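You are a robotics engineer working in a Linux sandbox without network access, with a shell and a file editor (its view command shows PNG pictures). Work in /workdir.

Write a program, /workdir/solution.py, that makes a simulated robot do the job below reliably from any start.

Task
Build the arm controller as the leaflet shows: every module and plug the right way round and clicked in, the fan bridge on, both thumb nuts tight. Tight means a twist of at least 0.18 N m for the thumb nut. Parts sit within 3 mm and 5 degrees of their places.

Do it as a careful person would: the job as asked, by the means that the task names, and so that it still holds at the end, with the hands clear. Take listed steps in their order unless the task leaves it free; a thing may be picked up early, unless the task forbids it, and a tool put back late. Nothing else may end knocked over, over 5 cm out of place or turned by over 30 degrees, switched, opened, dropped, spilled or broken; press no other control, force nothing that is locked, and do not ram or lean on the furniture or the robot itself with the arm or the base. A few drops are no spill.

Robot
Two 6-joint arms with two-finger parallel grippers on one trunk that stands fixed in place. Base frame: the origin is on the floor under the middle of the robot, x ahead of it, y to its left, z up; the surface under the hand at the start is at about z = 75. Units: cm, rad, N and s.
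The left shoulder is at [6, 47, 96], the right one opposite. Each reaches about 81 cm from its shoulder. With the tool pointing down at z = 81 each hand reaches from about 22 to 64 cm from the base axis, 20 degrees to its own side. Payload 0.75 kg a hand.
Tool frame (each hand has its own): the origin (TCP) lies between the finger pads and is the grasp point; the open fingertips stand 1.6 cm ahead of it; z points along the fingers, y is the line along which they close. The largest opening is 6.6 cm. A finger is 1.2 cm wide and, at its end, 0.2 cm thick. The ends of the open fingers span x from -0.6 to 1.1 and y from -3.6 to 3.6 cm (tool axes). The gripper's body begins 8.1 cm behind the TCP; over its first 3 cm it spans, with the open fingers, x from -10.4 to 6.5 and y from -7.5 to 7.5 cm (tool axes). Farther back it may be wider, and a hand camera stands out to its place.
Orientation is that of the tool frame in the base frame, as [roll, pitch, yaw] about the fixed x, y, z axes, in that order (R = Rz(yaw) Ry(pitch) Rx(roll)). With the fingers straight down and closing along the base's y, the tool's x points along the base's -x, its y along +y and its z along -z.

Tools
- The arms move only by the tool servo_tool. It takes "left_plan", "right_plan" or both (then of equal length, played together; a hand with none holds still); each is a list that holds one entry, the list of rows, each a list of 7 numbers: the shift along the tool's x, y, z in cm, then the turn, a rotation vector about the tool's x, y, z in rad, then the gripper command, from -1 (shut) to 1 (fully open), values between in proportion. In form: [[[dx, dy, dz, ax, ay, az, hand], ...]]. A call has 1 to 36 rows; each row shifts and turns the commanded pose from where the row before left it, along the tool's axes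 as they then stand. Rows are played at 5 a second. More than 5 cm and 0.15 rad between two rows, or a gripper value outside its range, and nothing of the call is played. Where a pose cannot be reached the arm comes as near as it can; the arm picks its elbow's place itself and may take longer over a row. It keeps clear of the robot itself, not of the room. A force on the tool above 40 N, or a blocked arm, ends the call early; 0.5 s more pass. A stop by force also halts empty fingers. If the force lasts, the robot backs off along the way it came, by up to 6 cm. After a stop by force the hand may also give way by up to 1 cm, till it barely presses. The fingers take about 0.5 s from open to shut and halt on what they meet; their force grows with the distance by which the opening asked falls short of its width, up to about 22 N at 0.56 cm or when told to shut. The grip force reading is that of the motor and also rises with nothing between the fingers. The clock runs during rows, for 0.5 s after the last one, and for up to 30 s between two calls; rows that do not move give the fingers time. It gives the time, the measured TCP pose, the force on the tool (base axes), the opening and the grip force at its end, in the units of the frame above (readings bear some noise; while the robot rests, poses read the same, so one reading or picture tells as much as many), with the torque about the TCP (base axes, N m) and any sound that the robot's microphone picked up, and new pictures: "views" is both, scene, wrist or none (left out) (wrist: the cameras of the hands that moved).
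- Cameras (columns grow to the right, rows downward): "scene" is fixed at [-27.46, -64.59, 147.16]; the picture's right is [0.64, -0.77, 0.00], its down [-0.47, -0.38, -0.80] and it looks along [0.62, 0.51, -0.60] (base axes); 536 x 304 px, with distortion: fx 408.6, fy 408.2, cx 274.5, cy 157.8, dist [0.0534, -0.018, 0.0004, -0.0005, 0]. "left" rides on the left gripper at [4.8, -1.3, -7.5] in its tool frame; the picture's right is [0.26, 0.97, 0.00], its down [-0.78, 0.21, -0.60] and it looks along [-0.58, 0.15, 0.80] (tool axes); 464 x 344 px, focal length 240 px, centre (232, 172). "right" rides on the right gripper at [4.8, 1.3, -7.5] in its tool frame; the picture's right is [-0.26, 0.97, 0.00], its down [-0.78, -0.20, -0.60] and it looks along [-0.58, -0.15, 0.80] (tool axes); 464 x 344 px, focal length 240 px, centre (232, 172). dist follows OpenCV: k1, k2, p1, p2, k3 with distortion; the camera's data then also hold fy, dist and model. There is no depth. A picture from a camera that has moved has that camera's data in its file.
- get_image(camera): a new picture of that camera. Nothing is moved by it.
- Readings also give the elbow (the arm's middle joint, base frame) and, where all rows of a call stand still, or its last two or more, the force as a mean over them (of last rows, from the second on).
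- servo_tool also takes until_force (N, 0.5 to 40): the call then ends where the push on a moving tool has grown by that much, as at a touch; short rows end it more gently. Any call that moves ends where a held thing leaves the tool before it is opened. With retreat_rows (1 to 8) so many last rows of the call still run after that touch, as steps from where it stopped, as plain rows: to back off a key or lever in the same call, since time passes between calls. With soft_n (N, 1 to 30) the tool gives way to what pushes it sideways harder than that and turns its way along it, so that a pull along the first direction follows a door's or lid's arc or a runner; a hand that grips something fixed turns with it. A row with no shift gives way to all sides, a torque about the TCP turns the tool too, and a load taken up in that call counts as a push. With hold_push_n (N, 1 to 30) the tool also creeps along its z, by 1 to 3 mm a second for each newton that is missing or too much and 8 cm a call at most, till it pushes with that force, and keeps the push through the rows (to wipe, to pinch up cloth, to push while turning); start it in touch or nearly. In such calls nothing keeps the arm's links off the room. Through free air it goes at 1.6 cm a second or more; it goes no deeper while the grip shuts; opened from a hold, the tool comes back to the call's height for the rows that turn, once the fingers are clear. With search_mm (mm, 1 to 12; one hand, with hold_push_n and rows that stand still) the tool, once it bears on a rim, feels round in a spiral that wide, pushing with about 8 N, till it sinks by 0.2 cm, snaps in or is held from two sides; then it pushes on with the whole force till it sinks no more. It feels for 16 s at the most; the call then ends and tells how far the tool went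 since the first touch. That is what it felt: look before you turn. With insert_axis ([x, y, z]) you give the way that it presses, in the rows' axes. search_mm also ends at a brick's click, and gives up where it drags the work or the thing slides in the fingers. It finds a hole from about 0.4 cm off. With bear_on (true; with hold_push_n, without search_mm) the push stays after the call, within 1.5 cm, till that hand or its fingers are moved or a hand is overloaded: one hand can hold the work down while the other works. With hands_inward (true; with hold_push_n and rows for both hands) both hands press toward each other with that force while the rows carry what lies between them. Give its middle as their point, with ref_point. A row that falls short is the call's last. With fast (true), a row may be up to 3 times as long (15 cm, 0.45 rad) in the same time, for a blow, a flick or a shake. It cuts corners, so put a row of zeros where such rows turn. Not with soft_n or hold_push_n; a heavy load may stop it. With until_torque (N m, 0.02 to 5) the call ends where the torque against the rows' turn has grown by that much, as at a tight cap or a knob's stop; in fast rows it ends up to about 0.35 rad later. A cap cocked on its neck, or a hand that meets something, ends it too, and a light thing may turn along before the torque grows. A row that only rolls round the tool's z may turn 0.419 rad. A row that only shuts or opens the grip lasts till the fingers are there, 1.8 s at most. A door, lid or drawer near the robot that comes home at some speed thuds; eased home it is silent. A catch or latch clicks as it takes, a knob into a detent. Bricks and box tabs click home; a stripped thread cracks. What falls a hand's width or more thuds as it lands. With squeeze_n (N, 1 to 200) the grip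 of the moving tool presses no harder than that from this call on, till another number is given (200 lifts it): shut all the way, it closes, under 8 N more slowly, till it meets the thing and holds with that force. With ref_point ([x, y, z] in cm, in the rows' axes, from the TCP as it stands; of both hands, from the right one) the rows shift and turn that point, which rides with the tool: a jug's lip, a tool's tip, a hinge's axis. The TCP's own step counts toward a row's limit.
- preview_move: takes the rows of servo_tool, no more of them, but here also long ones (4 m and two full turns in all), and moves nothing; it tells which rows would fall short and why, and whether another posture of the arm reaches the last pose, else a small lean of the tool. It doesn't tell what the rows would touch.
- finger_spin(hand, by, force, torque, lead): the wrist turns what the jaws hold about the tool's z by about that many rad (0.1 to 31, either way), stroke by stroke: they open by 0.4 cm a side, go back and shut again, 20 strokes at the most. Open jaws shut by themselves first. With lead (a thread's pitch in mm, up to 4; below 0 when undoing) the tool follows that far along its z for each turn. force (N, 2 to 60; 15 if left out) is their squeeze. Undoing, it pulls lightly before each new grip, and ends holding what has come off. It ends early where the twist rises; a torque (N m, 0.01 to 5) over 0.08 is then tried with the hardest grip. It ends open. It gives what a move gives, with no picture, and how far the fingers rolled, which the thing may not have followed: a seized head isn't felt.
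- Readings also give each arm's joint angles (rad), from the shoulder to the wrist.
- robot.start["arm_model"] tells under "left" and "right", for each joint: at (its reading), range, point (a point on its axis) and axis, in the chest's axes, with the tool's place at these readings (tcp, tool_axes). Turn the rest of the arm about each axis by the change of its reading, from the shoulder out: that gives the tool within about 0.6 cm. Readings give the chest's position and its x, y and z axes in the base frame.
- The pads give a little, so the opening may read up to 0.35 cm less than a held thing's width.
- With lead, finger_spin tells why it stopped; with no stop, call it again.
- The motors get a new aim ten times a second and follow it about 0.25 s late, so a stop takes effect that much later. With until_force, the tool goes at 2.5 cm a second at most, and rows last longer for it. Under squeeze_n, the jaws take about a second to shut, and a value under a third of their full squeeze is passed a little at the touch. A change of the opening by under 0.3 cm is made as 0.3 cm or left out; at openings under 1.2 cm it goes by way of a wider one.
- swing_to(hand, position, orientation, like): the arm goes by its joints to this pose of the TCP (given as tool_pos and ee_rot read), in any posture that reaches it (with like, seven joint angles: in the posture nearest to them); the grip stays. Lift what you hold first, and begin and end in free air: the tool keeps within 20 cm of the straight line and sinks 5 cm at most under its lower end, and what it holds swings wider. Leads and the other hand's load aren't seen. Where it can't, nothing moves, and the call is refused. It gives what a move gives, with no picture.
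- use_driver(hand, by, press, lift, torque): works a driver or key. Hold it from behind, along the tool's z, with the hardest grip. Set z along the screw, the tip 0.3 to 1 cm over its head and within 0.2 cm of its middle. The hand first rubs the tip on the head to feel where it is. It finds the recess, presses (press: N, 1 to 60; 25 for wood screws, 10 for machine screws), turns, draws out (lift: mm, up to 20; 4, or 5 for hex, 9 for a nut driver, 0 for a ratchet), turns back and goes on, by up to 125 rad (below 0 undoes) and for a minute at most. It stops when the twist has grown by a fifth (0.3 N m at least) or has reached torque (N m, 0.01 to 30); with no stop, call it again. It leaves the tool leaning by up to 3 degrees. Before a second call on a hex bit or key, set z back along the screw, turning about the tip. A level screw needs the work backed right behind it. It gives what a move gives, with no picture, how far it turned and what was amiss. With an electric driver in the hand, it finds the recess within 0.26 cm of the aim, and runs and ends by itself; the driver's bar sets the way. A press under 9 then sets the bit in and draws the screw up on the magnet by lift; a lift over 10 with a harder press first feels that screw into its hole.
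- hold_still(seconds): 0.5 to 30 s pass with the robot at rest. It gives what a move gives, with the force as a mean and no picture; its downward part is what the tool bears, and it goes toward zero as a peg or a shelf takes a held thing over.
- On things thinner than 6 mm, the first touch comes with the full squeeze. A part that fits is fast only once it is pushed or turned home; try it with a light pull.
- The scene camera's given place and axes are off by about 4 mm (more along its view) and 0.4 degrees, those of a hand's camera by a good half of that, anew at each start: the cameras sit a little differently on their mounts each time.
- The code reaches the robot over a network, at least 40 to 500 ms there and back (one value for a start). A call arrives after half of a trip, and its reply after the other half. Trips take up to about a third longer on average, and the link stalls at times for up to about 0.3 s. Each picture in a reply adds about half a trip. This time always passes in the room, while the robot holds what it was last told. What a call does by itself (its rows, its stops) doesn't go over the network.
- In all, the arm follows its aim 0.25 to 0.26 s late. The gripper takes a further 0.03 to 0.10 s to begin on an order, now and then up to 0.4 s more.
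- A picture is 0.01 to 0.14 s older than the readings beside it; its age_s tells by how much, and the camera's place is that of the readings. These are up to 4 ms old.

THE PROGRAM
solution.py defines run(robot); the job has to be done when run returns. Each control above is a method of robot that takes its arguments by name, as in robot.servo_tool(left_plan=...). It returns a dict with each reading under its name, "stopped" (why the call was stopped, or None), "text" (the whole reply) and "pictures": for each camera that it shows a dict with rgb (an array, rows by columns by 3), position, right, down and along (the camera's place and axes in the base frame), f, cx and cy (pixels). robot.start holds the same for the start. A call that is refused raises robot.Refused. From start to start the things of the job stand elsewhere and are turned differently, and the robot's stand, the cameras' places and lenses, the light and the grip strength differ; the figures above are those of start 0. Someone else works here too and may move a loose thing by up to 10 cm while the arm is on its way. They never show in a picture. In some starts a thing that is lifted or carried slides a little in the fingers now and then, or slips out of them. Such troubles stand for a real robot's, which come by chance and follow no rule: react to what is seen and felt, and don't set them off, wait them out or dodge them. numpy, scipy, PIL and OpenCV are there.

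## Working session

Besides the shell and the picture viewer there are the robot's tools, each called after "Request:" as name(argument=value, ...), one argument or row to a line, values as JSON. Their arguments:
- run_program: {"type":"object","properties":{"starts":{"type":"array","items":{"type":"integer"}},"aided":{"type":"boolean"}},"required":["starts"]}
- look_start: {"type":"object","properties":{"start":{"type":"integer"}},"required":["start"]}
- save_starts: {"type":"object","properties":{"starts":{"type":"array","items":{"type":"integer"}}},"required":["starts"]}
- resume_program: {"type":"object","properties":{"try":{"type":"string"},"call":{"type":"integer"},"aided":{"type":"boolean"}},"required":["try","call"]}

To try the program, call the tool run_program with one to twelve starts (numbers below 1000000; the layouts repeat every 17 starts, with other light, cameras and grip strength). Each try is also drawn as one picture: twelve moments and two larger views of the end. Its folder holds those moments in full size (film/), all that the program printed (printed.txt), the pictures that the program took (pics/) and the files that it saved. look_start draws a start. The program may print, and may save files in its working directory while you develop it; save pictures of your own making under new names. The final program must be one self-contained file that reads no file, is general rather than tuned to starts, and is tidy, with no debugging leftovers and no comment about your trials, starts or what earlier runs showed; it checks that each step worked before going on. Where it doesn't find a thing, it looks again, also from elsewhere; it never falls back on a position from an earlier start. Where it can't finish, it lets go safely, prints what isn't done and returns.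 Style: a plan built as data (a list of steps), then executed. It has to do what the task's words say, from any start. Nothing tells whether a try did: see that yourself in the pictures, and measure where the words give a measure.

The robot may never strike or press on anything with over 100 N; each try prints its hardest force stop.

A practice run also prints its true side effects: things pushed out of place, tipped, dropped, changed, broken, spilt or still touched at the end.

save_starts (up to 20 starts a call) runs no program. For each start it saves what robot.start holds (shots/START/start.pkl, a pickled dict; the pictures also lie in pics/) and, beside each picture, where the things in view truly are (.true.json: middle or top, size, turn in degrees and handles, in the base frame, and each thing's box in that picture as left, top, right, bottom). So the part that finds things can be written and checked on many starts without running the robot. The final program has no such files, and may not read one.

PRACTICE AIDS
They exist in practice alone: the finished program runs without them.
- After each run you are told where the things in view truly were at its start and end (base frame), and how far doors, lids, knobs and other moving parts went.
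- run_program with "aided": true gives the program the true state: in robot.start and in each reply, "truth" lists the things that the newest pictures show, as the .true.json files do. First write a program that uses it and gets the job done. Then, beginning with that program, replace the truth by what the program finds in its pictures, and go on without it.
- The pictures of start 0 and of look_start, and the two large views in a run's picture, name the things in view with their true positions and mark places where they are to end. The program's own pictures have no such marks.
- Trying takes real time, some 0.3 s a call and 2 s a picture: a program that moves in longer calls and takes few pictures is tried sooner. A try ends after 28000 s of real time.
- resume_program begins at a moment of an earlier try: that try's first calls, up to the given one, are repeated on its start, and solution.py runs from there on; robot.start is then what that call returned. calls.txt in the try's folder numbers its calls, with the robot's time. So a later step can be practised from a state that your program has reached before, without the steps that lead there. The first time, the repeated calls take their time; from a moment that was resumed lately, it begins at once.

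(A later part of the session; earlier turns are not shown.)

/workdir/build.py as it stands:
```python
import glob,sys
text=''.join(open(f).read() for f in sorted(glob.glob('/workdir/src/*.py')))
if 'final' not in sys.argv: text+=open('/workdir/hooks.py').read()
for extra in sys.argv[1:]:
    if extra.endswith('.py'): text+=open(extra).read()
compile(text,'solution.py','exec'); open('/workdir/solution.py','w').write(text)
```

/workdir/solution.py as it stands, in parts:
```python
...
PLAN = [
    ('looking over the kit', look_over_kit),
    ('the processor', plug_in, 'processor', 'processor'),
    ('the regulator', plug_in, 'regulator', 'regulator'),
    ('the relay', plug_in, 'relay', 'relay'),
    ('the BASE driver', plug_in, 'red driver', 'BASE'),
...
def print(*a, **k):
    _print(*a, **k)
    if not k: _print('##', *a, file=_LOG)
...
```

Request:
run_program(
  starts=[374,3,6],
)

```text
start 374: the program ran to its end; ended at 90 s after 29 calls; force stops 0; side effects: none; picture: runs/042_start374/film.png
truly, at the start (base frame, cm): fan bridge middle [48.2, 5.0, 76.2], turned -90.0 degrees; processor module middle [46.5, 23.0, 76.3], turned -90.0 degrees; regulator module middle [47.5, -9.0, 76.4], turned -90.0 degrees; relay middle [47.5, -16.0, 76.6], turned -90.0 degrees; driver module middle [40.0, 18.5, 76.5], turned -90.0 degrees; driver module middle [40.0, 25.5, 76.5], turned -90.0 degrees; driver module middle [33.5, 18.5, 76.5], turned -90.0 degrees; terminal plug middle [33.0, -8.5, 76.5], turned -90.0 degrees; terminal plug middle [33.0, -15.5, 76.5], turned -90.0 degrees; thumb nut middle [40.2, -8.5, 76.1], turned -90.0 degrees; thumb nut middle [40.2, -15.5, 76.1], turned -90.0 degrees; controller board middle [37.7,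 5.0, 78.4], turned -90.0 degrees; antistatic work tray middle [40.5, 5.0, 75.5], turned -90.0 degrees; controller leaflet middle [44.8, -45.0, 88.3], turned -100.0 degrees; barrel power plug middle [62.0, 4.7, 76.1], turned -124.0 degrees; motor power cord middle [61.3, 24.2, 75.8]
truly, at the end (base frame, cm): fan bridge middle [48.2, 5.0, 76.2], turned -90.0 degrees; processor module middle [46.5, 23.0, 76.3], turned -90.0 degrees; regulator module middle [47.5, -9.0, 76.4], turned -90.0 degrees; relay middle [47.5, -16.0, 76.6], turned -90.0 degrees; driver module middle [40.0, 18.5, 76.5], turned -90.0 degrees; driver module middle [40.0, 25.5, 76.5], turned -90.0 degrees; driver module middle [33.5, 18.5, 76.5], turned -90.0 degrees; terminal plug middle [33.0, -8.5, 76.5], turned -90.0 degrees; terminal plug middle [33.0, -15.5, 76.5], turned -90.0 degrees; thumb nut middle [40.2, -8.5, 76.1], turned -90.0 degrees; thumb nut middle [40.2, -15.5, 76.1], turned -90.0 degrees; controller leaflet middle [44.8, -45.0, 88.3], turned -100.0 degrees; bench power switch middle [62.5, 45.0, 78.1], turned to 10.0 degrees (shut -10.0, open 10.0); motor power cord middle [61.3, 24.2, 75.8]; motor power adapter middle [69.7, 44.4, 79.9], turned -90.0 degrees; ball tray middle [66.0, -49.0, 76.4], turned -90.0 degrees
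truly, parts that move: bench power switch turns from -10 (shut) to 10 (open) degrees: 10 at the start, 10 to 10 on the way, 10 at the end
missing []
cpu 42 looks 11

start 3: the program ran to its end; ended at 88 s after 43 calls; force stops 0; side effects: none; picture: runs/042_start3/film.png
truly, at the start (base frame, cm): fan bridge middle [43.2, 5.0, 76.2], turned -90.0 degrees; processor module middle [41.5, 23.0, 76.3], turned -90.0 degrees; regulator module middle [42.5, -9.0, 76.4], turned -90.0 degrees; relay middle [42.5, -16.0, 76.6], turned -90.0 degrees; driver module middle [35.0, 18.5, 76.5], turned -90.0 degrees; driver module middle [35.0, 25.5, 76.5], turned -90.0 degrees; driver module middle [28.5, 18.5, 76.5], turned -90.0 degrees; terminal plug middle [28.0, -8.5, 76.5], turned -90.0 degrees; terminal plug middle [28.0, -15.5, 76.5], turned -90.0 degrees; thumb nut middle [35.2, -8.5, 76.1], turned -90.0 degrees; thumb nut middle [35.2, -15.5, 76.1], turned -90.0 degrees; controller leaflet middle [43.9, -44.9, 88.3], turned -99.0 degrees; controller board middle [32.7, 5.0, 78.4], turned -90.0 degrees; table tennis ball middle [63.7, -18.0, 81.6], turned -90.0 degrees; antistatic work tray middle [35.5, 5.0, 75.5], turned -90.0 degrees; small plastic cup middle [63.7, -18.0, 77.4], turned -90.0 degrees
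truly, at the end (base frame, cm): fan bridge middle [43.2, 5.0, 76.2], turned -90.0 degrees; processor module middle [41.5, 23.0, 76.3], turned -90.0 degrees; regulator module middle [42.5, -9.0, 76.4], turned -90.0 degrees; relay middle [42.5, -16.0, 76.6], turned -90.0 degrees; driver module middle [35.0, 18.5, 76.5], turned -90.0 degrees; driver module middle [35.0, 25.5, 76.5], turned -90.0 degrees; driver module middle [28.5, 18.5, 76.5], turned -90.0 degrees; terminal plug middle [28.0, -8.5, 76.5], turned -90.0 degrees; terminal plug middle [28.0, -15.5, 76.5], turned -90.0 degrees; thumb nut middle [35.2, -8.5, 76.1], turned -90.0 degrees; thumb nut middle [35.2, -15.5, 76.1], turned -90.0 degrees; controller leaflet middle [43.9, -44.9, 88.3], turned -99.0 degrees; motor power cord middle [56.3, 24.2, 75.8]; table tennis ball middle [63.7, -18.0, 81.6], turned -90.0 degrees; small plastic cup middle [63.7, -18.0, 77.4], turned -90.0 degrees; ball tray middle [61.0, -49.0, 76.4], turned -90.0 degrees
truly, parts that move: bench power switch turns from -10 (shut) to 10 (open) degrees: 10 at the start, 10 to 10 on the way, 10 at the end
missing []
cpu 17 looks 18

start 6: the program ran to its end; ended at 83 s after 36 calls; force stops 0; side effects: none; picture: runs/042_start6/film.png
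truly, at the start (base frame, cm): fan bridge middle [43.2, 20.0, 76.2], turned -90.0 degrees; processor module middle [41.5, 38.0, 76.3], turned -90.0 degrees; regulator module middle [42.5, 6.0, 76.4], turned -90.0 degrees; relay middle [42.5, -1.0, 76.6], turned -90.0 degrees; driver module middle [35.0, 33.5, 76.5], turned -90.0 degrees; driver module middle [35.0, 40.5, 76.5], turned -90.0 degrees; driver module middle [28.5, 33.5, 76.5], turned -90.0 degrees; terminal plug middle [28.0, 6.5, 76.5], turned -90.0 degrees; terminal plug middle [28.0, -0.5, 76.5], turned -90.0 degrees; thumb nut middle [35.2, 6.5, 76.1], turned -90.0 degrees; thumb nut middle [35.2, -0.5, 76.1], turned -90.0 degrees; controller board middle [32.7, 20.0, 78.4], turned -90.0 degrees; antistatic work tray middle [35.5, 20.0, 75.5], turned -90.0 degrees; controller leaflet middle [39.5, -29.5, 88.3], turned -101.0 degrees; motor power cord middle [56.3, 39.2, 75.8]; table tennis ball middle [63.7, -3.0, 81.6], turned -90.0 degrees
truly, at the end (base frame, cm): fan bridge middle [43.2, 20.0, 76.2], turned -90.0 degrees; regulator module middle [42.5, 6.0, 76.4], turned -90.0 degrees; relay middle [42.5, -1.0, 76.6], turned -90.0 degrees; driver module middle [35.0, 33.5, 76.5], turned -90.0 degrees; driver module middle [35.0, 40.5, 76.5], turned -90.0 degrees; driver module middle [28.5, 33.5, 76.5], turned -90.0 degrees; terminal plug middle [28.0, 6.5, 76.5], turned -90.0 degrees; terminal plug middle [28.0, -0.5, 76.5], turned -90.0 degrees; thumb nut middle [35.2, 6.5, 76.1], turned -90.0 degrees; thumb nut middle [35.2, -0.5, 76.1], turned -90.0 degrees; controller leaflet middle [39.5, -29.5, 88.3], turned -101.0 degrees; table tennis ball middle [59.8, -38.0, 77.4], turned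 -90.0 degrees; motor power cord middle [56.3, 39.2, 75.8]; table tennis ball middle [61.5, -29.5, 77.4], turned -90.0 degrees; controller board middle [32.7, 20.0, 78.4], turned -90.0 degrees; antistatic work tray middle [35.5, 20.0, 75.5], turned -90.0 degrees
truly, parts that move: bench power switch turns from -10 (shut) to 10 (open) degrees: 10 at the start, 10 to 10 on the way, 10 at the end
missing []
cpu 23 looks 16
```

```bash
cd /workdir && head -14 runs/042_start374/log.txt | cut -c1-120 && grep -E "^(left|right) " runs/042_start3/log.txt | tr '\n' ';' && echo && python3 build.py final && wc -l solution.py && python3 -m pyflakes solution.py 2>&1 | head; grep -n "open(\|pickle\|_wrap\|truth\|TEST\|development\|sleep" solution.py; grep -n "#" solution.py | grep -v "# ----" | cut -c1-170; awk 'length>140' solution.py | wc -l; head -12 solution.py
```

```text
== look_over_kit () t 0
  look 1 right board 0.32 [ 1.1  0.8  5.3  0.3 -0.1  0.6] sd [2.1 2.8 1.6]
  look 1 right board 0.55 [-20.2  -6.7   4.8  -1.5   3.6  -1. ] sd [1.9 2.2 1.2]
  look 1 right board 0.55 [-20.2  -6.7   4.8  -1.5   3.6  -1. ] sd [1.9 2.2 1.2]
  look 1 right board 0.55 [-20.2  -6.7   4.8  -1.5   3.6  -1. ] sd [1.9 2.2 1.2]
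  look 1 right board 0.72 [-5.5 -2.9 -0.6 -0.7  0.3  0.7] sd [0.8 1.1 0.5]
  look 2 right board 0.68 [ 0.1 -2.3 -4.  -0.5 -0.2  0.3] sd [0.3 0.4 0.2]
  look 3 right board 0.68 [-0.6 -1.7 -0.1 -0.2  0.4  0.1] sd [0.4 0.5 0.3]
  look 4 right board 0.75 [-0.2 -0.5 -0.  -0.1 -0.1  0.1] sd [0.5 0.7 0.4]
  look 5 left board 0.74 [-0.1  1.2  0.4  0.6  1.7 -0.8] sd [1.  1.1 0.5]
  look 6 left board 0.66 [-0.8  0.7 -1.4  0.1  0.2  0.1] sd [0.3 0.4 0.2]
  look 7 left board 0.71 [-0.1 -0.1 -1.  -0.1  0.2 -0. ] sd [0.3 0.3 0.2]
  look 8 left board 0.82 [ 1.1 -0.1 -0.5  0.1  0.   0.1] sd [0.7 0.5 0.8]
  look 9 left board 0.64 [-0.1 -0.6 -1.   0.  -0.1  0. ] sd [0.7 0.5 0.7]
right [26.14 -2.86 98.44];right [14.29 -4.22 97.8 ];right [37.41 -3.02 98.8 ];right [25.21  1.53 97.04];right [14.    1.15 98.17];right [36.11  1.23 99.16];right [26.38 -8.51 97.72];right [26.55  1.18 99.23];right [26.67  3.03 98.01];right [26.21  4.71 95.68];right [30.33  3.87 88.03];right [30.74  5.3  86.82];right [26.12  4.64 95.15];left [26.68  3.87 95.81];left [31.96  2.53 88.12];left [30.71  6.83 87.25];left [26.67 20.9  95.96];left [25.21 -7.48 94.81];
1969 solution.py
python3.13: No module named pyflakes
158:# Each thing's origin is the middle of its underside; its axes are the board's once it is in place:
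159:# x from the drivers toward the processor, y toward the BASE socket.
167:SOCKETS = {                                       # middle and size of the opening
245:# A grip is the fingertips' place on the part, the heading of the line across the jaws and the part's width there.
246:# Symmetry tells how often a part looks the same in a full turn; 0 is round.
308:SOFTNESS, COARSE = 0.65, 1.2                      # blur in pixels: of a lens, and for coarse searches
637:JOINT_STIFFNESS = np.array([43.0, 265.0, 227.0, 10.0, 37.0, 10.0])         # N m per rad
691:TOUCH = 7.0                                       # N; the joints' friction alone reads less
777:        self.pops = []                            # where the fingertips were when a latch let go
971:SAFE_HEIGHT, TRANSIT_HEIGHT = 108.0, FLOOR + 9.8  # of the tool: over all that stands near, and over the board
972:TALL = 103.0                                      # things beyond the tray's ends may be this high
973:PLATFORM = (19.0, 83.2)                           # front and top of the robot's own deck
975:BESIDE = 3.8                                      # how far in front of and behind the tray a part is sought
979:SURE, CONFIRMED, LIKELY, STILL_THERE = 0.62, 0.5, 0.35, 0.26               # scores of a likeness
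980:SEARCHES = 3                                      # rounds over the whole tray before a part is given up
1444:# A hold's grip is the tool's pose in the part's axes. A makeshift hold serves to move the part, never to fit it.
1448:STEEPEST = (-0.85, 0.58)                          # tilts at which the gripper's body still clears the floor
1449:PICK_PLAY, NARROW_PLAY, RELEASE_PLAY = 1.5, 0.8, 1.2                      # how much wider than the part the jaws open
1451:SPOT_RANGE = np.array([13.2, 21.0, 0.0])          # from the tray's middle; the table ends close in front of it
1616:GRASP_DOUBTS = [spreads(0.06, 0.05, 0.04, 0.012, 0.01, 0.02),             # as it was taken,
1617:                spreads(0.25, 0.05, 0.3, 0.012, 0.015, 0.02),             # slid in the fingers,
1618:                spreads(0.3, 0.08, 0.3, 0.02, 0.2, 0.03)]                 # and swung round between them
1620:NUT_START, NUT_HOME = 5.57, 5.04                  # heights on the board: set on the thread, and screwed down
1623:TIGHT_TWIST = 0.25                                # N m as read, with the wrist's own friction of about 0.04
0
from collections import deque, namedtuple
from itertools import islice
from operator import attrgetter

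import cv2
import numpy as np
from scipy import sparse
from scipy.linalg import block_diag
from scipy.spatial.transform import Rotation


# ---------------------------------------------------------------- poses (4 x 4, cm)
```

```bash
cd /workdir && export OMP_NUM_THREADS=1 && python3 - <<'E'
s=open('src/a_geom.py').read()
doc='''"""Builds the arm controller: modules and plugs into their sockets, the fan bridge on its posts, both thumb nuts tight.

The hand cameras fit models of the kit to their pictures. That finds the parts and tells each arm where it truly is.
The job is the list PLAN at the end of the file; each step checks its work and is taken up again after a setback.
"""
'''
if not s.startswith('"""'): open('src/a_geom.py','w').write(doc+s)
E
python3 build.py final && python3 - <<'E'
import ast,re,builtins
src=open('/workdir/solution.py').read(); t=ast.parse(src)
names=[]
for n in ast.walk(t):
    if isinstance(n,(ast.FunctionDef,ast.ClassDef)): names.append(n.name)
for n in t.body:
    if isinstance(n,ast.Assign):
        names+=[x.id for tg in n.targets for x in ast.walk(tg) if isinstance(x,ast.Name)]
    if isinstance(n,(ast.Import,ast.ImportFrom)): names+=[(a.asname or a.name) for a in n.names]
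print('unused:',[n for n in set(names) if len(re.findall(r'\b'+n+r'\b',src))<2 and not n.startswith('__')])
import importlib.util
sp=importlib.util.spec_from_file_location('s','/workdir/solution.py'); m=importlib.util.module_from_spec(sp); sp.loader.exec_module(m); print(len(m.PLAN),'steps')
E
cp solution.py final_v1.py; md5sum solution.py
```

```text
unused: ['run']
12 steps
95218a285e15cf3bdb5cd2e8b3430598  solution.py
```

Request:
run_program(
  starts=[391,392,393,394,395,396,397,398,399,400,402,403],
)

```text
start 391: the program ran to its end; ended at 1796 s after 1029 calls; force stops 0; side effects: none; picture: runs/043_start391/film.png
truly, at the start (base frame, cm): fan bridge middle [48.2, 5.0, 76.2], turned -90.0 degrees; processor module middle [46.5, 23.0, 76.3], turned -90.0 degrees; regulator module middle [47.5, -9.0, 76.4], turned -90.0 degrees; relay middle [47.5, -16.0, 76.6], turned -90.0 degrees; driver module middle [40.0, 18.5, 76.5], turned -90.0 degrees; driver module middle [40.0, 25.5, 76.5], turned -90.0 degrees; driver module middle [33.5, 18.5, 76.5], turned -90.0 degrees; terminal plug middle [33.0, -8.5, 76.5], turned -90.0 degrees; terminal plug middle [33.0, -15.5, 76.5], turned -90.0 degrees; thumb nut middle [40.2, -8.5, 76.1], turned -90.0 degrees; thumb nut middle [40.2, -15.5, 76.1], turned -90.0 degrees; controller board middle [37.7, 5.0, 78.4], turned -90.0 degrees; antistatic work tray middle [40.5, 5.0, 75.5], turned -90.0 degrees; motor power cord middle [61.3, 24.2, 75.8]; controller leaflet middle [44.8, -45.0, 88.3], turned -100.0 degrees; table tennis ball middle [68.7, -18.0, 81.6], turned -90.0 degrees
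truly, at the end (base frame, cm): fan bridge middle [38.5, 4.9, 80.8], turned -91.0 degrees; processor module middle [40.3, 8.5, 78.1], turned -90.0 degrees; relay middle [41.3, -1.7, 78.3], turned -90.0 degrees; driver module middle [35.2, 10.3, 78.2], turned -91.0 degrees; driver module middle [35.2, 6.6, 78.2], turned -91.0 degrees; driver module middle [35.2, 2.9, 78.2], turned -90.0 degrees; terminal plug middle [36.9, -0.7, 78.2], turned -90.0 degrees; terminal plug middle [33.4, -1.3, 78.2], turned -90.0 degrees; thumb nut middle [38.5, 12.7, 81.1], turned -23.0 degrees; thumb nut middle [38.5, -2.9, 81.1], turned -17.0 degrees; controller leaflet middle [44.8, -45.0, 88.3], turned -100.0 degrees; motor power cord middle [61.3, 24.2, 75.8]; table tennis ball middle [68.7, -18.0, 81.6], turned -90.0 degrees; table tennis ball middle [66.5, -44.5, 77.4], turned -90.0 degrees; small plastic cup middle [68.7, -18.0, 77.4], turned -90.0 degrees; ball tray middle [66.0, -49.0, 76.4], turned -90.0 degrees
the controller is built

start 392: the program ran to its end; ended at 1544 s after 1096 calls; force stops 0; side effects: none; picture: runs/043_start392/film.png
truly, at the start (base frame, cm): fan bridge middle [53.2, 10.0, 76.2], turned -90.0 degrees; processor module middle [51.5, 28.0, 76.3], turned -90.0 degrees; regulator module middle [52.5, -4.0, 76.4], turned -90.0 degrees; relay middle [52.5, -11.0, 76.6], turned -90.0 degrees; driver module middle [45.0, 23.5, 76.5], turned -90.0 degrees; driver module middle [45.0, 30.5, 76.5], turned -90.0 degrees; driver module middle [38.5, 23.5, 76.5], turned -90.0 degrees; terminal plug middle [38.0, -3.5, 76.5], turned -90.0 degrees; terminal plug middle [38.0, -10.5, 76.5], turned -90.0 degrees; thumb nut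 middle [45.2, -3.5, 76.1], turned -90.0 degrees; thumb nut middle [45.2, -10.5, 76.1], turned -90.0 degrees; controller board middle [42.7, 10.0, 78.4], turned -90.0 degrees; antistatic work tray middle [45.5, 10.0, 75.5], turned -90.0 degrees; motor power cord middle [66.3, 29.2, 75.8]; controller leaflet middle [50.0, -41.8, 88.3], turned -93.0 degrees; barrel power plug middle [67.0, 9.7, 76.1], turned -124.0 degrees
truly, at the end (base frame, cm): fan bridge middle [43.1, 10.0, 80.8], turned -91.0 degrees; processor module middle [44.9, 13.6, 78.1], turned -91.0 degrees; relay middle [45.7, 3.4, 78.3], turned -91.0 degrees; driver module middle [39.8, 15.5, 78.2], turned -92.0 degrees; driver module middle [39.8, 11.8, 78.2], turned -91.0 degrees; driver module middle [39.7, 8.1, 78.2], turned -91.0 degrees; terminal plug middle [41.4, 4.5, 78.2], turned -92.0 degrees; terminal plug middle [37.8, 3.9, 78.2], turned -92.0 degrees; thumb nut middle [43.2, 17.9, 81.1], turned -66.0 degrees; thumb nut middle [42.9, 2.2, 81.1], turned -159.0 degrees; controller leaflet middle [50.0, -41.8, 88.3], turned -93.0 degrees; controller board middle [42.2, 10.1, 78.4], turned -91.0 degrees; motor power cord middle [66.3, 29.2, 75.8]; antistatic work tray middle [45.5, 10.0, 75.5], turned -90.0 degrees
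truly, parts that move: bench power switch turns from -10 (shut) to 10 (open) degrees: 10 at the start, 10 to 10 on the way, 10 at the end
the controller is built

start 393: the program ran to its end; ended at 1768 s after 1161 calls; force stops 0; side effects: none; picture: runs/043_start393/film.png
truly, at the start (base frame, cm): fan bridge middle [48.2, 5.0, 76.2], turned -90.0 degrees; processor module middle [46.5, 23.0, 76.3], turned -90.0 degrees; regulator module middle [47.5, -9.0, 76.4], turned -90.0 degrees; relay middle [47.5, -16.0, 76.6], turned -90.0 degrees; driver module middle [40.0, 18.5, 76.5], turned -90.0 degrees; driver module middle [40.0, 25.5, 76.5], turned -90.0 degrees; driver module middle [33.5, 18.5, 76.5], turned -90.0 degrees; terminal plug middle [33.0, -8.5, 76.5], turned -90.0 degrees; terminal plug middle [33.0, -15.5, 76.5], turned -90.0 degrees; thumb nut middle [40.2, -8.5, 76.1], turned -90.0 degrees; thumb nut middle [40.2, -15.5, 76.1], turned -90.0 degrees; controller board middle [37.7, 5.0, 78.4], turned -90.0 degrees; antistatic work tray middle [40.5, 5.0, 75.5], turned -90.0 degrees; motor power cord middle [61.3, 24.2, 75.8]; barrel power plug middle [62.0, 4.7, 76.1], turned -124.0 degrees; controller leaflet middle [42.1, -44.3, 88.3], turned -101.0 degrees
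truly, at the end (base frame, cm): fan bridge middle [38.5, 5.0, 80.8], turned -90.0 degrees; processor module middle [40.3, 8.7, 78.1], turned -90.0 degrees; relay middle [41.2, -1.5, 78.3], turned -90.0 degrees; driver module middle [35.2, 10.5, 78.2], turned -90.0 degrees; driver module middle [35.2, 6.8, 78.2], turned -90.0 degrees; driver module middle [35.2, 3.1, 78.2], turned -90.0 degrees; terminal plug middle [36.8, -0.5, 78.2], turned -90.0 degrees; terminal plug middle [33.3, -1.1, 78.2], turned -90.0 degrees; thumb nut middle [38.5, 12.9, 81.1], turned -67.0 degrees; thumb nut middle [38.4, -2.8, 81.1], turned -15.0 degrees; controller leaflet middle [42.1, -44.3, 88.3], turned -101.0 degrees; motor power cord middle [61.3, 24.2, 75.8]; table tennis ball middle [68.7, -18.0, 81.6], turned -90.0 degrees; motor power adapter middle [69.7, 44.4, 79.9], turned -90.0 degrees; table tennis ball middle [66.5, -44.5, 77.4], turned -90.0 degrees; small plastic cup middle [68.7, -18.0, 77.4], turned -90.0 degrees
setback: the red driver does not go in
the controller is built

start 394: the program ran to its end; ended at 1450 s after 1086 calls; force stops 0; side effects: none; picture: runs/043_start394/film.png
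truly, at the start (base frame, cm): fan bridge middle [43.2, 5.0, 76.2], turned -90.0 degrees; processor module middle [41.5, 23.0, 76.3], turned -90.0 degrees; regulator module middle [42.5, -9.0, 76.4], turned -90.0 degrees; relay middle [42.5, -16.0, 76.6], turned -90.0 degrees; driver module middle [35.0, 18.5, 76.5], turned -90.0 degrees; driver module middle [35.0, 25.5, 76.5], turned -90.0 degrees; driver module middle [28.5, 18.5, 76.5], turned -90.0 degrees; terminal plug middle [28.0, -8.5, 76.5], turned -90.0 degrees; terminal plug middle [28.0, -15.5, 76.5], turned -90.0 degrees; thumb nut middle [35.2, -8.5, 76.1], turned -90.0 degrees; thumb nut middle [35.2, -15.5, 76.1], turned -90.0 degrees; controller board middle [32.7, 5.0, 78.4], turned -90.0 degrees; antistatic work tray middle [35.5, 5.0, 75.5], turned -90.0 degrees; barrel power plug middle [57.0, 4.7, 76.1], turned -124.0 degrees; motor power cord middle [56.3, 24.2, 75.8]; barrel power jack middle [59.6, 2.9, 76.0], turned -124.0 degrees
truly, at the end (base frame, cm): fan bridge middle [33.5, 4.8, 80.8], turned -90.0 degrees; processor module middle [35.2, 8.5, 78.1], turned -90.0 degrees; driver module middle [30.1, 10.3, 78.2], turned -90.0 degrees; driver module middle [30.1, 6.6, 78.2], turned -90.0 degrees; driver module middle [30.1, 2.9, 78.2], turned -90.0 degrees; terminal plug middle [28.3, -1.3, 78.2], turned -90.0 degrees; thumb nut middle [33.5, 12.8, 81.1], turned -100.0 degrees; thumb nut middle [33.4, -2.9, 81.1], turned -24.0 degrees; controller leaflet middle [43.9, -44.9, 88.3], turned -99.0 degrees; motor power cord middle [56.3, 24.2, 75.8]; motor power adapter middle [64.7, 44.4, 79.9], turned -90.0 degrees; ball tray middle [61.0, -49.0, 76.4], turned -90.0 degrees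; computer power adapter middle [74.3, 44.4, 79.9], turned -90.0 degrees; computer power cord middle [73.6, 29.5, 76.2]; small plastic cup middle [72.5, -45.0, 77.2], turned -90.0 degrees
truly, parts that move: bench power switch turns from -10 (shut) to 10 (open) degrees: 10 at the start, 10 to 10 on the way, 10 at the end
the controller is built

start 395: the program ran to its end; ended at 1808 s after 1254 calls; force stops 0; side effects: none; picture: runs/043_start395/film.png
truly, at the start (base frame, cm): fan bridge middle [53.2, 10.0, 76.2], turned -90.0 degrees; processor module middle [51.5, 28.0, 76.3], turned -90.0 degrees; regulator module middle [52.5, -4.0, 76.4], turned -90.0 degrees; relay middle [52.5, -11.0, 76.6], turned -90.0 degrees; driver module middle [45.0, 23.5, 76.5], turned -90.0 degrees; driver module middle [45.0, 30.5, 76.5], turned -90.0 degrees; driver module middle [38.5, 23.5, 76.5], turned -90.0 degrees; terminal plug middle [38.0, -3.5, 76.5], turned -90.0 degrees; terminal plug middle [38.0, -10.5, 76.5], turned -90.0 degrees; thumb nut middle [45.2, -3.5, 76.1], turned -90.0 degrees; thumb nut middle [45.2, -10.5, 76.1], turned -90.0 degrees; controller board middle [42.7, 10.0, 78.4], turned -90.0 degrees; antistatic work tray middle [45.5, 10.0, 75.5], turned -90.0 degrees; controller leaflet middle [50.1, -40.6, 88.3], turned -97.0 degrees; motor power cord middle [66.3, 29.2, 75.8]
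truly, at the end (base frame, cm): fan bridge middle [43.2, 10.2, 80.8], turned -89.0 degrees; processor module middle [44.8, 13.9, 78.1], turned -89.0 degrees; relay middle [46.0, 3.7, 78.3], turned -89.0 degrees; driver module middle [39.7, 15.6, 78.2], turned -90.0 degrees; driver module middle [39.8, 11.9, 78.2], turned -88.0 degrees; driver module middle [39.8, 8.2, 78.2], turned -89.0 degrees; terminal plug middle [41.6, 4.6, 78.2], turned -89.0 degrees; terminal plug middle [38.1, 4.0, 78.2], turned -90.0 degrees; thumb nut middle [43.0, 18.1, 81.1], turned -68.0 degrees; thumb nut middle [43.2, 2.4, 81.1], turned -161.0 degrees; controller leaflet middle [50.1, -40.6, 88.3], turned -97.0 degrees; motor power cord middle [66.3, 29.2, 75.8]; controller board middle [42.3, 10.2, 78.4], turned -89.0 degrees; antistatic work tray middle [45.5, 10.0, 75.5], turned -90.0 degrees
truly, parts that move: bench power switch turns from -10 (shut) to 10 (open) degrees: 10 at the start, 10 to 10 on the way, 10 at the end
the controller is built

start 396: the program ran to its end; ended at 1376 s after 1000 calls; force stops 0; side effects: none; picture: runs/043_start396/film.png
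truly, at the start (base frame, cm): fan bridge middle [38.2, 10.0, 76.2], turned -90.0 degrees; processor module middle [36.5, 28.0, 76.3], turned -90.0 degrees; regulator module middle [37.5, -4.0, 76.4], turned -90.0 degrees; relay middle [37.5, -11.0, 76.6], turned -90.0 degrees; driver module middle [30.0, 23.5, 76.5], turned -90.0 degrees; driver module middle [30.0, 30.5, 76.5], turned -90.0 degrees; driver module middle [23.5, 23.5, 76.5], turned -90.0 degrees; terminal plug middle [23.0, -3.5, 76.5], turned -90.0 degrees; terminal plug middle [23.0, -10.5, 76.5], turned -90.0 degrees; thumb nut middle [30.2, -3.5, 76.1], turned -90.0 degrees; thumb nut middle [30.2, -10.5, 76.1], turned -90.0 degrees; table tennis ball middle [58.7, -13.0, 81.6], turned -90.0 degrees; controller board middle [27.7, 10.0, 78.4], turned -90.0 degrees; antistatic work tray middle [30.5, 10.0, 75.5], turned -90.0 degrees; small plastic cup middle [58.7, -13.0, 77.4], turned -90.0 degrees; yellow link wire middle [58.1, -4.4, 75.5]
truly, at the end (base frame, cm): fan bridge middle [28.7, 9.8, 80.8], turned -90.0 degrees; processor module middle [30.4, 13.5, 78.1], turned -90.0 degrees; driver module middle [25.3, 15.3, 78.2], turned -90.0 degrees; driver module middle [25.3, 11.6, 78.2], turned -90.0 degrees; driver module middle [25.3, 7.9, 78.2], turned -91.0 degrees; terminal plug middle [27.0, 4.3, 78.2], turned -90.0 degrees; terminal plug middle [23.5, 3.7, 78.2], turned -90.0 degrees; thumb nut middle [28.6, 17.7, 81.1], turned 61.0 degrees; thumb nut middle [28.5, 2.0, 81.1], turned 17.0 degrees; controller leaflet middle [37.6, -39.3, 88.3], turned -98.0 degrees; motor power cord middle [51.3, 29.2, 75.8]; table tennis ball middle [56.5, -39.5, 77.4], turned -90.0 degrees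; table tennis ball middle [58.7, -13.0, 81.6], turned -90.0 degrees; table tennis ball middle [54.8, -48.0, 77.4], turned -90.0 degrees; ball tray middle [56.0, -44.0, 76.4], turned -90.0 degrees; small plastic cup middle [58.7, -13.0, 77.4], turned -90.0 degrees
the controller is built

start 397: the program ran to its end; ended at 1473 s after 1012 calls; force stops 0; side effects: none; picture: runs/043_start397/film.png
truly, at the start (base frame, cm): fan bridge middle [43.2, 20.0, 76.2], turned -90.0 degrees; processor module middle [41.5, 38.0, 76.3], turned -90.0 degrees; regulator module middle [42.5, 6.0, 76.4], turned -90.0 degrees; relay middle [42.5, -1.0, 76.6], turned -90.0 degrees; driver module middle [35.0, 33.5, 76.5], turned -90.0 degrees; driver module middle [35.0, 40.5, 76.5], turned -90.0 degrees; driver module middle [28.5, 33.5, 76.5], turned -90.0 degrees; terminal plug middle [28.0, 6.5, 76.5], turned -90.0 degrees; terminal plug middle [28.0, -0.5, 76.5], turned -90.0 degrees; thumb nut middle [35.2, 6.5, 76.1], turned -90.0 degrees; thumb nut middle [35.2, -0.5, 76.1], turned -90.0 degrees; controller board middle [32.7, 20.0, 78.4], turned -90.0 degrees; antistatic work tray middle [35.5, 20.0, 75.5], turned -90.0 degrees; controller leaflet middle [39.5, -29.5, 88.3], turned -101.0 degrees; motor power cord middle [56.3, 39.2, 75.8]; table tennis ball middle [63.7, -3.0, 81.6], turned -90.0 degrees
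truly, at the end (base frame, cm): fan bridge middle [33.6, 19.8, 80.8], turned -90.0 degrees; processor module middle [35.3, 23.5, 78.1], turned -90.0 degrees; regulator module middle [35.3, 17.7, 78.1], turned -90.0 degrees; relay middle [36.3, 13.3, 78.3], turned -90.0 degrees; driver module middle [30.2, 25.3, 78.2], turned -89.0 degrees; driver module middle [30.2, 21.6, 78.2], turned -89.0 degrees; driver module middle [30.2, 17.9, 78.2], turned -90.0 degrees; terminal plug middle [31.9, 14.3, 78.2], turned -90.0 degrees; terminal plug middle [28.4, 13.7, 78.2], turned -90.0 degrees; thumb nut middle [33.5, 27.8, 81.1], turned -103.0 degrees; thumb nut middle [33.5, 12.1, 81.1], turned 165.0 degrees; controller leaflet middle [39.5, -29.5, 88.3], turned -101.0 degrees; table tennis ball middle [59.8, -38.0, 77.4], turned -90.0 degrees; motor power cord middle [56.3, 39.2, 75.8]; table tennis ball middle [61.5, -29.5, 77.4], turned -90.0 degrees; controller board middle [32.7, 19.9, 78.4], turned -90.0 degrees
truly, parts that move: bench power switch turns from -10 (shut) to 10 (open) degrees: 10 at the start, 10 to 10 on the way, 10 at the end
the controller is built

start 398: the program ran to its end; ended at 1311 s after 953 calls; force stops 0; side effects: none; picture: runs/043_start398/film.png
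truly, at the start (base frame, cm): fan bridge middle [43.2, 15.0, 76.2], turned -90.0 degrees; processor module middle [41.5, 33.0, 76.3], turned -90.0 degrees; regulator module middle [42.5, 1.0, 76.4], turned -90.0 degrees; relay middle [42.5, -6.0, 76.6], turned -90.0 degrees; driver module middle [35.0, 28.5, 76.5], turned -90.0 degrees; driver module middle [35.0, 35.5, 76.5], turned -90.0 degrees; driver module middle [28.5, 28.5, 76.5], turned -90.0 degrees; terminal plug middle [28.0, 1.5, 76.5], turned -90.0 degrees; terminal plug middle [28.0, -5.5, 76.5], turned -90.0 degrees; thumb nut middle [35.2, 1.5, 76.1], turned -90.0 degrees; thumb nut middle [35.2, -5.5, 76.1], turned -90.0 degrees; controller board middle [32.7, 15.0, 78.4], turned -90.0 degrees; antistatic work tray middle [35.5, 15.0, 75.5], turned -90.0 degrees; table tennis ball middle [63.7, -8.0, 81.6], turned -90.0 degrees; taped wire joint middle [59.1, 9.6, 75.5], turned -104.0 degrees; small plastic cup middle [63.7, -8.0, 77.4], turned -90.0 degrees
truly, at the end (base frame, cm): fan bridge middle [33.2, 15.0, 80.8], turned -88.0 degrees; processor module middle [34.9, 18.8, 78.1], turned -88.0 degrees; regulator module middle [35.0, 13.0, 78.1], turned -89.0 degrees; relay middle [36.2, 8.6, 78.3], turned -90.0 degrees; driver module middle [29.7, 20.4, 78.2], turned -89.0 degrees; driver module middle [29.8, 16.7, 78.2], turned -88.0 degrees; driver module middle [29.9, 13.0, 78.2], turned -89.0 degrees; terminal plug middle [28.2, 8.8, 78.2], turned -89.0 degrees; thumb nut middle [32.9, 23.0, 81.1], turned -99.0 degrees; thumb nut middle [33.4, 7.3, 81.1], turned -97.0 degrees; controller leaflet middle [43.4, -34.2, 88.3], turned -102.0 degrees; motor power cord middle [56.3,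 34.2, 75.8]; ball tray middle [61.0, -39.0, 76.4], turned -90.0 degrees; controller board middle [32.4, 15.1, 78.4], turned -88.0 degrees; antistatic work tray middle [35.5, 15.0, 75.5], turned -90.0 degrees; motor power adapter middle [64.7, 54.4, 79.9], turned -90.0 degrees
the controller is built

start 399: the program ran to its end; ended at 1680 s after 1206 calls; force stops 3, the hardest at 43 N; side effects: none; picture: runs/043_start399/film.png
truly, at the start (base frame, cm): fan bridge middle [48.2, 10.0, 76.2], turned -90.0 degrees; processor module middle [46.5, 28.0, 76.3], turned -90.0 degrees; regulator module middle [47.5, -4.0, 76.4], turned -90.0 degrees; relay middle [47.5, -11.0, 76.6], turned -90.0 degrees; driver module middle [40.0, 23.5, 76.5], turned -90.0 degrees; driver module middle [40.0, 30.5, 76.5], turned -90.0 degrees; driver module middle [33.5, 23.5, 76.5], turned -90.0 degrees; terminal plug middle [33.0, -3.5, 76.5], turned -90.0 degrees; terminal plug middle [33.0, -10.5, 76.5], turned -90.0 degrees; thumb nut middle [40.2, -3.5, 76.1], turned -90.0 degrees; thumb nut middle [40.2, -10.5, 76.1], turned -90.0 degrees; motor power cord middle [61.3, 29.2, 75.8]; controller board middle [37.7, 10.0, 78.4], turned -90.0 degrees; antistatic work tray middle [40.5, 10.0, 75.5], turned -90.0 degrees; bench power switch middle [62.5, 50.0, 78.1], turned to 10.0 degrees (shut -10.0, open 10.0); barrel power plug middle [62.0, 9.7, 76.1], turned -124.0 degrees
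truly, at the end (base frame, cm): fan bridge middle [38.0, 9.8, 80.8], turned -92.0 degrees; processor module middle [39.8, 13.3, 78.1], turned -92.0 degrees; driver module middle [34.8, 15.3, 78.2], turned -93.0 degrees; driver module middle [34.7, 11.6, 78.2], turned -92.0 degrees; driver module middle [34.5, 8.0, 78.2], turned -92.0 degrees; terminal plug middle [36.1, 4.3, 78.2], turned -93.0 degrees; terminal plug middle [32.5, 3.8, 78.2], turned -93.0 degrees; thumb nut middle [38.2, 17.6, 81.1], turned -74.0 degrees; thumb nut middle [37.6, 2.0, 81.1], turned -28.0 degrees; controller leaflet middle [45.5, -40.6, 88.3], turned -97.0 degrees; motor power cord middle [61.3, 29.2, 75.8]; table tennis ball middle [66.5, -39.5, 77.4], turned -90.0 degrees; bench power switch middle [62.5, 50.0, 78.1], turned to 10.0 degrees (shut -10.0, open 10.0); controller board middle [37.1, 9.8, 78.4], turned -92.0 degrees; ball tray middle [66.0, -44.0, 76.4], turned -90.0 degrees; antistatic work tray middle [40.5, 10.0, 75.5], turned -90.0 degrees
truly, parts that move: bench power switch turns from -10 (shut) to 10 (open) degrees: 10 at the start, 10 to 10 on the way, 10 at the end
setback: the relay has not clicked home
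the controller is built

start 400: the program ran to its end; ended at 1518 s after 963 calls; force stops 0; side effects: none; picture: runs/043_start400/film.png
truly, at the start (base frame, cm): fan bridge middle [43.2, 10.0, 76.2], turned -90.0 degrees; processor module middle [41.5, 28.0, 76.3], turned -90.0 degrees; regulator module middle [42.5, -4.0, 76.4], turned -90.0 degrees; relay middle [42.5, -11.0, 76.6], turned -90.0 degrees; driver module middle [35.0, 23.5, 76.5], turned -90.0 degrees; driver module middle [35.0, 30.5, 76.5], turned -90.0 degrees; driver module middle [28.5, 23.5, 76.5], turned -90.0 degrees; terminal plug middle [28.0, -3.5, 76.5], turned -90.0 degrees; terminal plug middle [28.0, -10.5, 76.5], turned -90.0 degrees; thumb nut middle [35.2, -3.5, 76.1], turned -90.0 degrees; thumb nut middle [35.2, -10.5, 76.1], turned -90.0 degrees; controller board middle [32.7, 10.0, 78.4], turned -90.0 degrees; antistatic work tray middle [35.5, 10.0, 75.5], turned -90.0 degrees; motor power cord middle [56.3, 29.2, 75.8]; barrel power plug middle [57.0, 9.7, 76.1], turned -124.0 degrees; table tennis ball middle [63.7, -13.0, 81.6], turned -90.0 degrees
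truly, at the end (base frame, cm): fan bridge middle [33.6, 10.0, 80.8], turned -90.0 degrees; processor module middle [35.3, 13.5, 78.1], turned -90.0 degrees; relay middle [36.3, 3.3, 78.3], turned -90.0 degrees; driver module middle [30.2, 15.3, 78.2], turned -90.0 degrees; driver module middle [30.2, 11.6, 78.2], turned -89.0 degrees; driver module middle [30.2, 7.9, 78.2], turned -90.0 degrees; terminal plug middle [31.9, 4.3, 78.2], turned -90.0 degrees; terminal plug middle [28.4, 3.7, 78.2], turned -90.0 degrees; thumb nut middle [33.5, 17.8, 81.1], turned 57.0 degrees; thumb nut middle [33.5, 2.1, 81.1], turned 19.0 degrees; controller leaflet middle [43.4, -39.2, 88.3], turned -102.0 degrees; motor power cord middle [56.3, 29.2, 75.8]; motor power adapter middle [64.7, 49.4, 79.9], turned -90.0 degrees; ball tray middle [61.0, -44.0, 76.4], turned -90.0 degrees; controller board middle [32.7, 9.9, 78.4], turned -90.0 degrees; antistatic work tray middle [35.5, 10.0, 75.5], turned -90.0 degrees
the controller is built

start 402: the program ran to its end; ended at 1717 s after 1082 calls; force stops 0; side effects: none; picture: runs/043_start402/film.png
truly, at the start (base frame, cm): fan bridge middle [48.2, 10.0, 76.2], turned -90.0 degrees; processor module middle [46.5, 28.0, 76.3], turned -90.0 degrees; regulator module middle [47.5, -4.0, 76.4], turned -90.0 degrees; relay middle [47.5, -11.0, 76.6], turned -90.0 degrees; driver module middle [40.0, 23.5, 76.5], turned -90.0 degrees; driver module middle [40.0, 30.5, 76.5], turned -90.0 degrees; driver module middle [33.5, 23.5, 76.5], turned -90.0 degrees; terminal plug middle [33.0, -3.5, 76.5], turned -90.0 degrees; terminal plug middle [33.0, -10.5, 76.5], turned -90.0 degrees; thumb nut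 middle [40.2, -3.5, 76.1], turned -90.0 degrees; thumb nut middle [40.2, -10.5, 76.1], turned -90.0 degrees; controller board middle [37.7, 10.0, 78.4], turned -90.0 degrees; antistatic work tray middle [40.5, 10.0, 75.5], turned -90.0 degrees; barrel power plug middle [62.0, 9.7, 76.1], turned -124.0 degrees; motor power cord middle [61.3, 29.2, 75.8]; barrel power jack middle [64.6, 7.9, 76.0], turned -124.0 degrees
truly, at the end (base frame, cm): fan bridge middle [38.5, 9.8, 80.8], turned -91.0 degrees; processor module middle [40.3, 13.4, 78.1], turned -91.0 degrees; driver module middle [35.2, 15.3, 78.2], turned -92.0 degrees; driver module middle [35.2, 11.6, 78.2], turned -91.0 degrees; driver module middle [35.1, 7.9, 78.2], turned -91.0 degrees; terminal plug middle [36.7, 4.3, 78.2], turned -92.0 degrees; terminal plug middle [33.2, 3.7, 78.2], turned -91.0 degrees; thumb nut middle [38.6, 17.7, 81.1], turned -62.0 degrees; thumb nut middle [38.3, 2.0, 81.1], turned -15.0 degrees; controller leaflet middle [48.4, -39.2, 88.3], turned -102.0 degrees; motor power cord middle [61.3, 29.2, 75.8]; controller board middle [37.6, 9.8, 78.4], turned -91.0 degrees; antistatic work tray middle [40.6, 10.0, 75.5], turned -90.0 degrees; motor power adapter middle [69.7, 49.4, 79.9], turned -90.0 degrees; barrel power plug middle [62.0, 9.7, 76.1], turned -124.0 degrees
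the controller is built

start 403: the program ran to its end; ended at 1582 s after 1130 calls; force stops 0; side effects: none; picture: runs/043_start403/film.png
truly, at the start (base frame, cm): fan bridge middle [53.2, 5.0, 76.2], turned -90.0 degrees; processor module middle [51.5, 23.0, 76.3], turned -90.0 degrees; regulator module middle [52.5, -9.0, 76.4], turned -90.0 degrees; relay middle [52.5, -16.0, 76.6], turned -90.0 degrees; driver module middle [45.0, 18.5, 76.5], turned -90.0 degrees; driver module middle [45.0, 25.5, 76.5], turned -90.0 degrees; driver module middle [38.5, 18.5, 76.5], turned -90.0 degrees; terminal plug middle [38.0, -8.5, 76.5], turned -90.0 degrees; terminal plug middle [38.0, -15.5, 76.5], turned -90.0 degrees; thumb nut middle [45.2, -8.5, 76.1], turned -90.0 degrees; thumb nut middle [45.2, -15.5, 76.1], turned -90.0 degrees; controller board middle [42.7, 5.0, 78.4], turned -90.0 degrees; antistatic work tray middle [45.5, 5.0, 75.5], turned -90.0 degrees; controller leaflet middle [53.4, -44.2, 88.3], turned -102.0 degrees; table tennis ball middle [73.7, -18.0, 81.6], turned -90.0 degrees; small plastic cup middle [73.7, -18.0, 77.4], turned -90.0 degrees
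truly, at the end (base frame, cm): fan bridge middle [43.5, 4.9, 80.8], turned -90.0 degrees; processor module middle [45.3, 8.5, 78.1], turned -90.0 degrees; regulator module middle [45.3, 2.7, 78.1], turned -90.0 degrees; relay middle [46.3, -1.7, 78.3], turned -91.0 degrees; driver module middle [40.3, 10.3, 78.2], turned -91.0 degrees; driver module middle [40.2, 6.6, 78.2], turned -90.0 degrees; driver module middle [40.2, 2.9, 78.2], turned -90.0 degrees; terminal plug middle [41.9, -0.7, 78.2], turned -91.0 degrees; terminal plug middle [38.4, -1.3, 78.2], turned -91.0 degrees; thumb nut middle [43.6, 12.7, 81.1], turned -32.0 degrees; thumb nut middle [43.5, -2.9, 81.1], turned -23.0 degrees; controller leaflet middle [53.4, -44.2, 88.3], turned -102.0 degrees; bench power switch middle [67.5, 45.0, 78.1], turned to 10.0 degrees (shut -10.0, open 10.0); motor power cord middle [66.3, 24.2, 75.8]; table tennis ball middle [73.7, -18.0, 81.6], turned -90.0 degrees; motor power adapter middle [74.7, 44.4, 79.9], turned -90.0 degrees
truly, parts that move: bench power switch turns from -10 (shut) to 10 (open) degrees: 10 at the start, 10 to 10 on the way, 10 at the end
the controller is built
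```

```bash
cd /workdir && cat runs/043_start399/printed.txt; wc -l runs/043_start399/calls.txt; grep -n -i "stop\|force\|heard" runs/043_start399/calls.txt | head; ls runs/043_start399/pics/*.png | wc -l; ls runs/043_start399/pics/*.png | sed 's/.*\///' | tr '\n' ' ' | cut -c1-1500; ls runs/043_start399/film
```

```text
setback: the relay has not clicked home
the controller is built
1206 runs/043_start399/calls.txt
107
000_left.png 000_right.png 000_scene.png 005_left.png 008_left.png 010_left.png 013_left.png 015_left.png 018_left.png 020_left.png 024_left.png 026_left.png 051_left.png 053_left.png 075_left.png 079_left.png 1012_left.png 1026_left.png 1044_left.png 1057_left.png 1080_left.png 1087_right.png 1089_right.png 1107_right.png 1111_right.png 1135_right.png 113_left.png 1153_right.png 1169_right.png 118_left.png 1190_right.png 1208_right.png 120_left.png 1222_right.png 1237_right.png 1251_right.png 1269_right.png 136_left.png 141_left.png 158_left.png 162_left.png 193_left.png 200_right.png 202_right.png 204_right.png 210_right.png 213_right.png 230_right.png 273_left.png 276_left.png 300_left.png 302_left.png 330_left.png 335_left.png 358_left.png 362_left.png 367_left.png 391_left.png 393_left.png 405_left.png 410_left.png 434_left.png 438_left.png 466_left.png 493_left.png 495_left.png 515_left.png 517_left.png 543_left.png 547_left.png 549_left.png 565_left.png 568_left.png 592_left.png 596_left.png 598_left.png 615_left.png 617_left.png 647_left.png 653_left.png 655_left.png 672_left.png 675_left.png 704_left.png 708_left.png 710_left.png 727_left.png 731_left.png 746_left.png 750_left.png 781_left.png 786_left.png 788_left.png 805_left.png 808_left.png 834_left.png 843_right.png 846_right.png 864_right.png 896_left.png 898_left.png 918_left.png 921_left.png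 940_left.png 957_left.png 975_left.png 995_left.png 
00_0s.png
01_67s.png
02_113s.png
03_163s.png
04_255s.png
05_392s.png
06_599s.png
07_778s.png
08_958s.png
09_1122s.png
10_1387s.png
11_1680s.png
```

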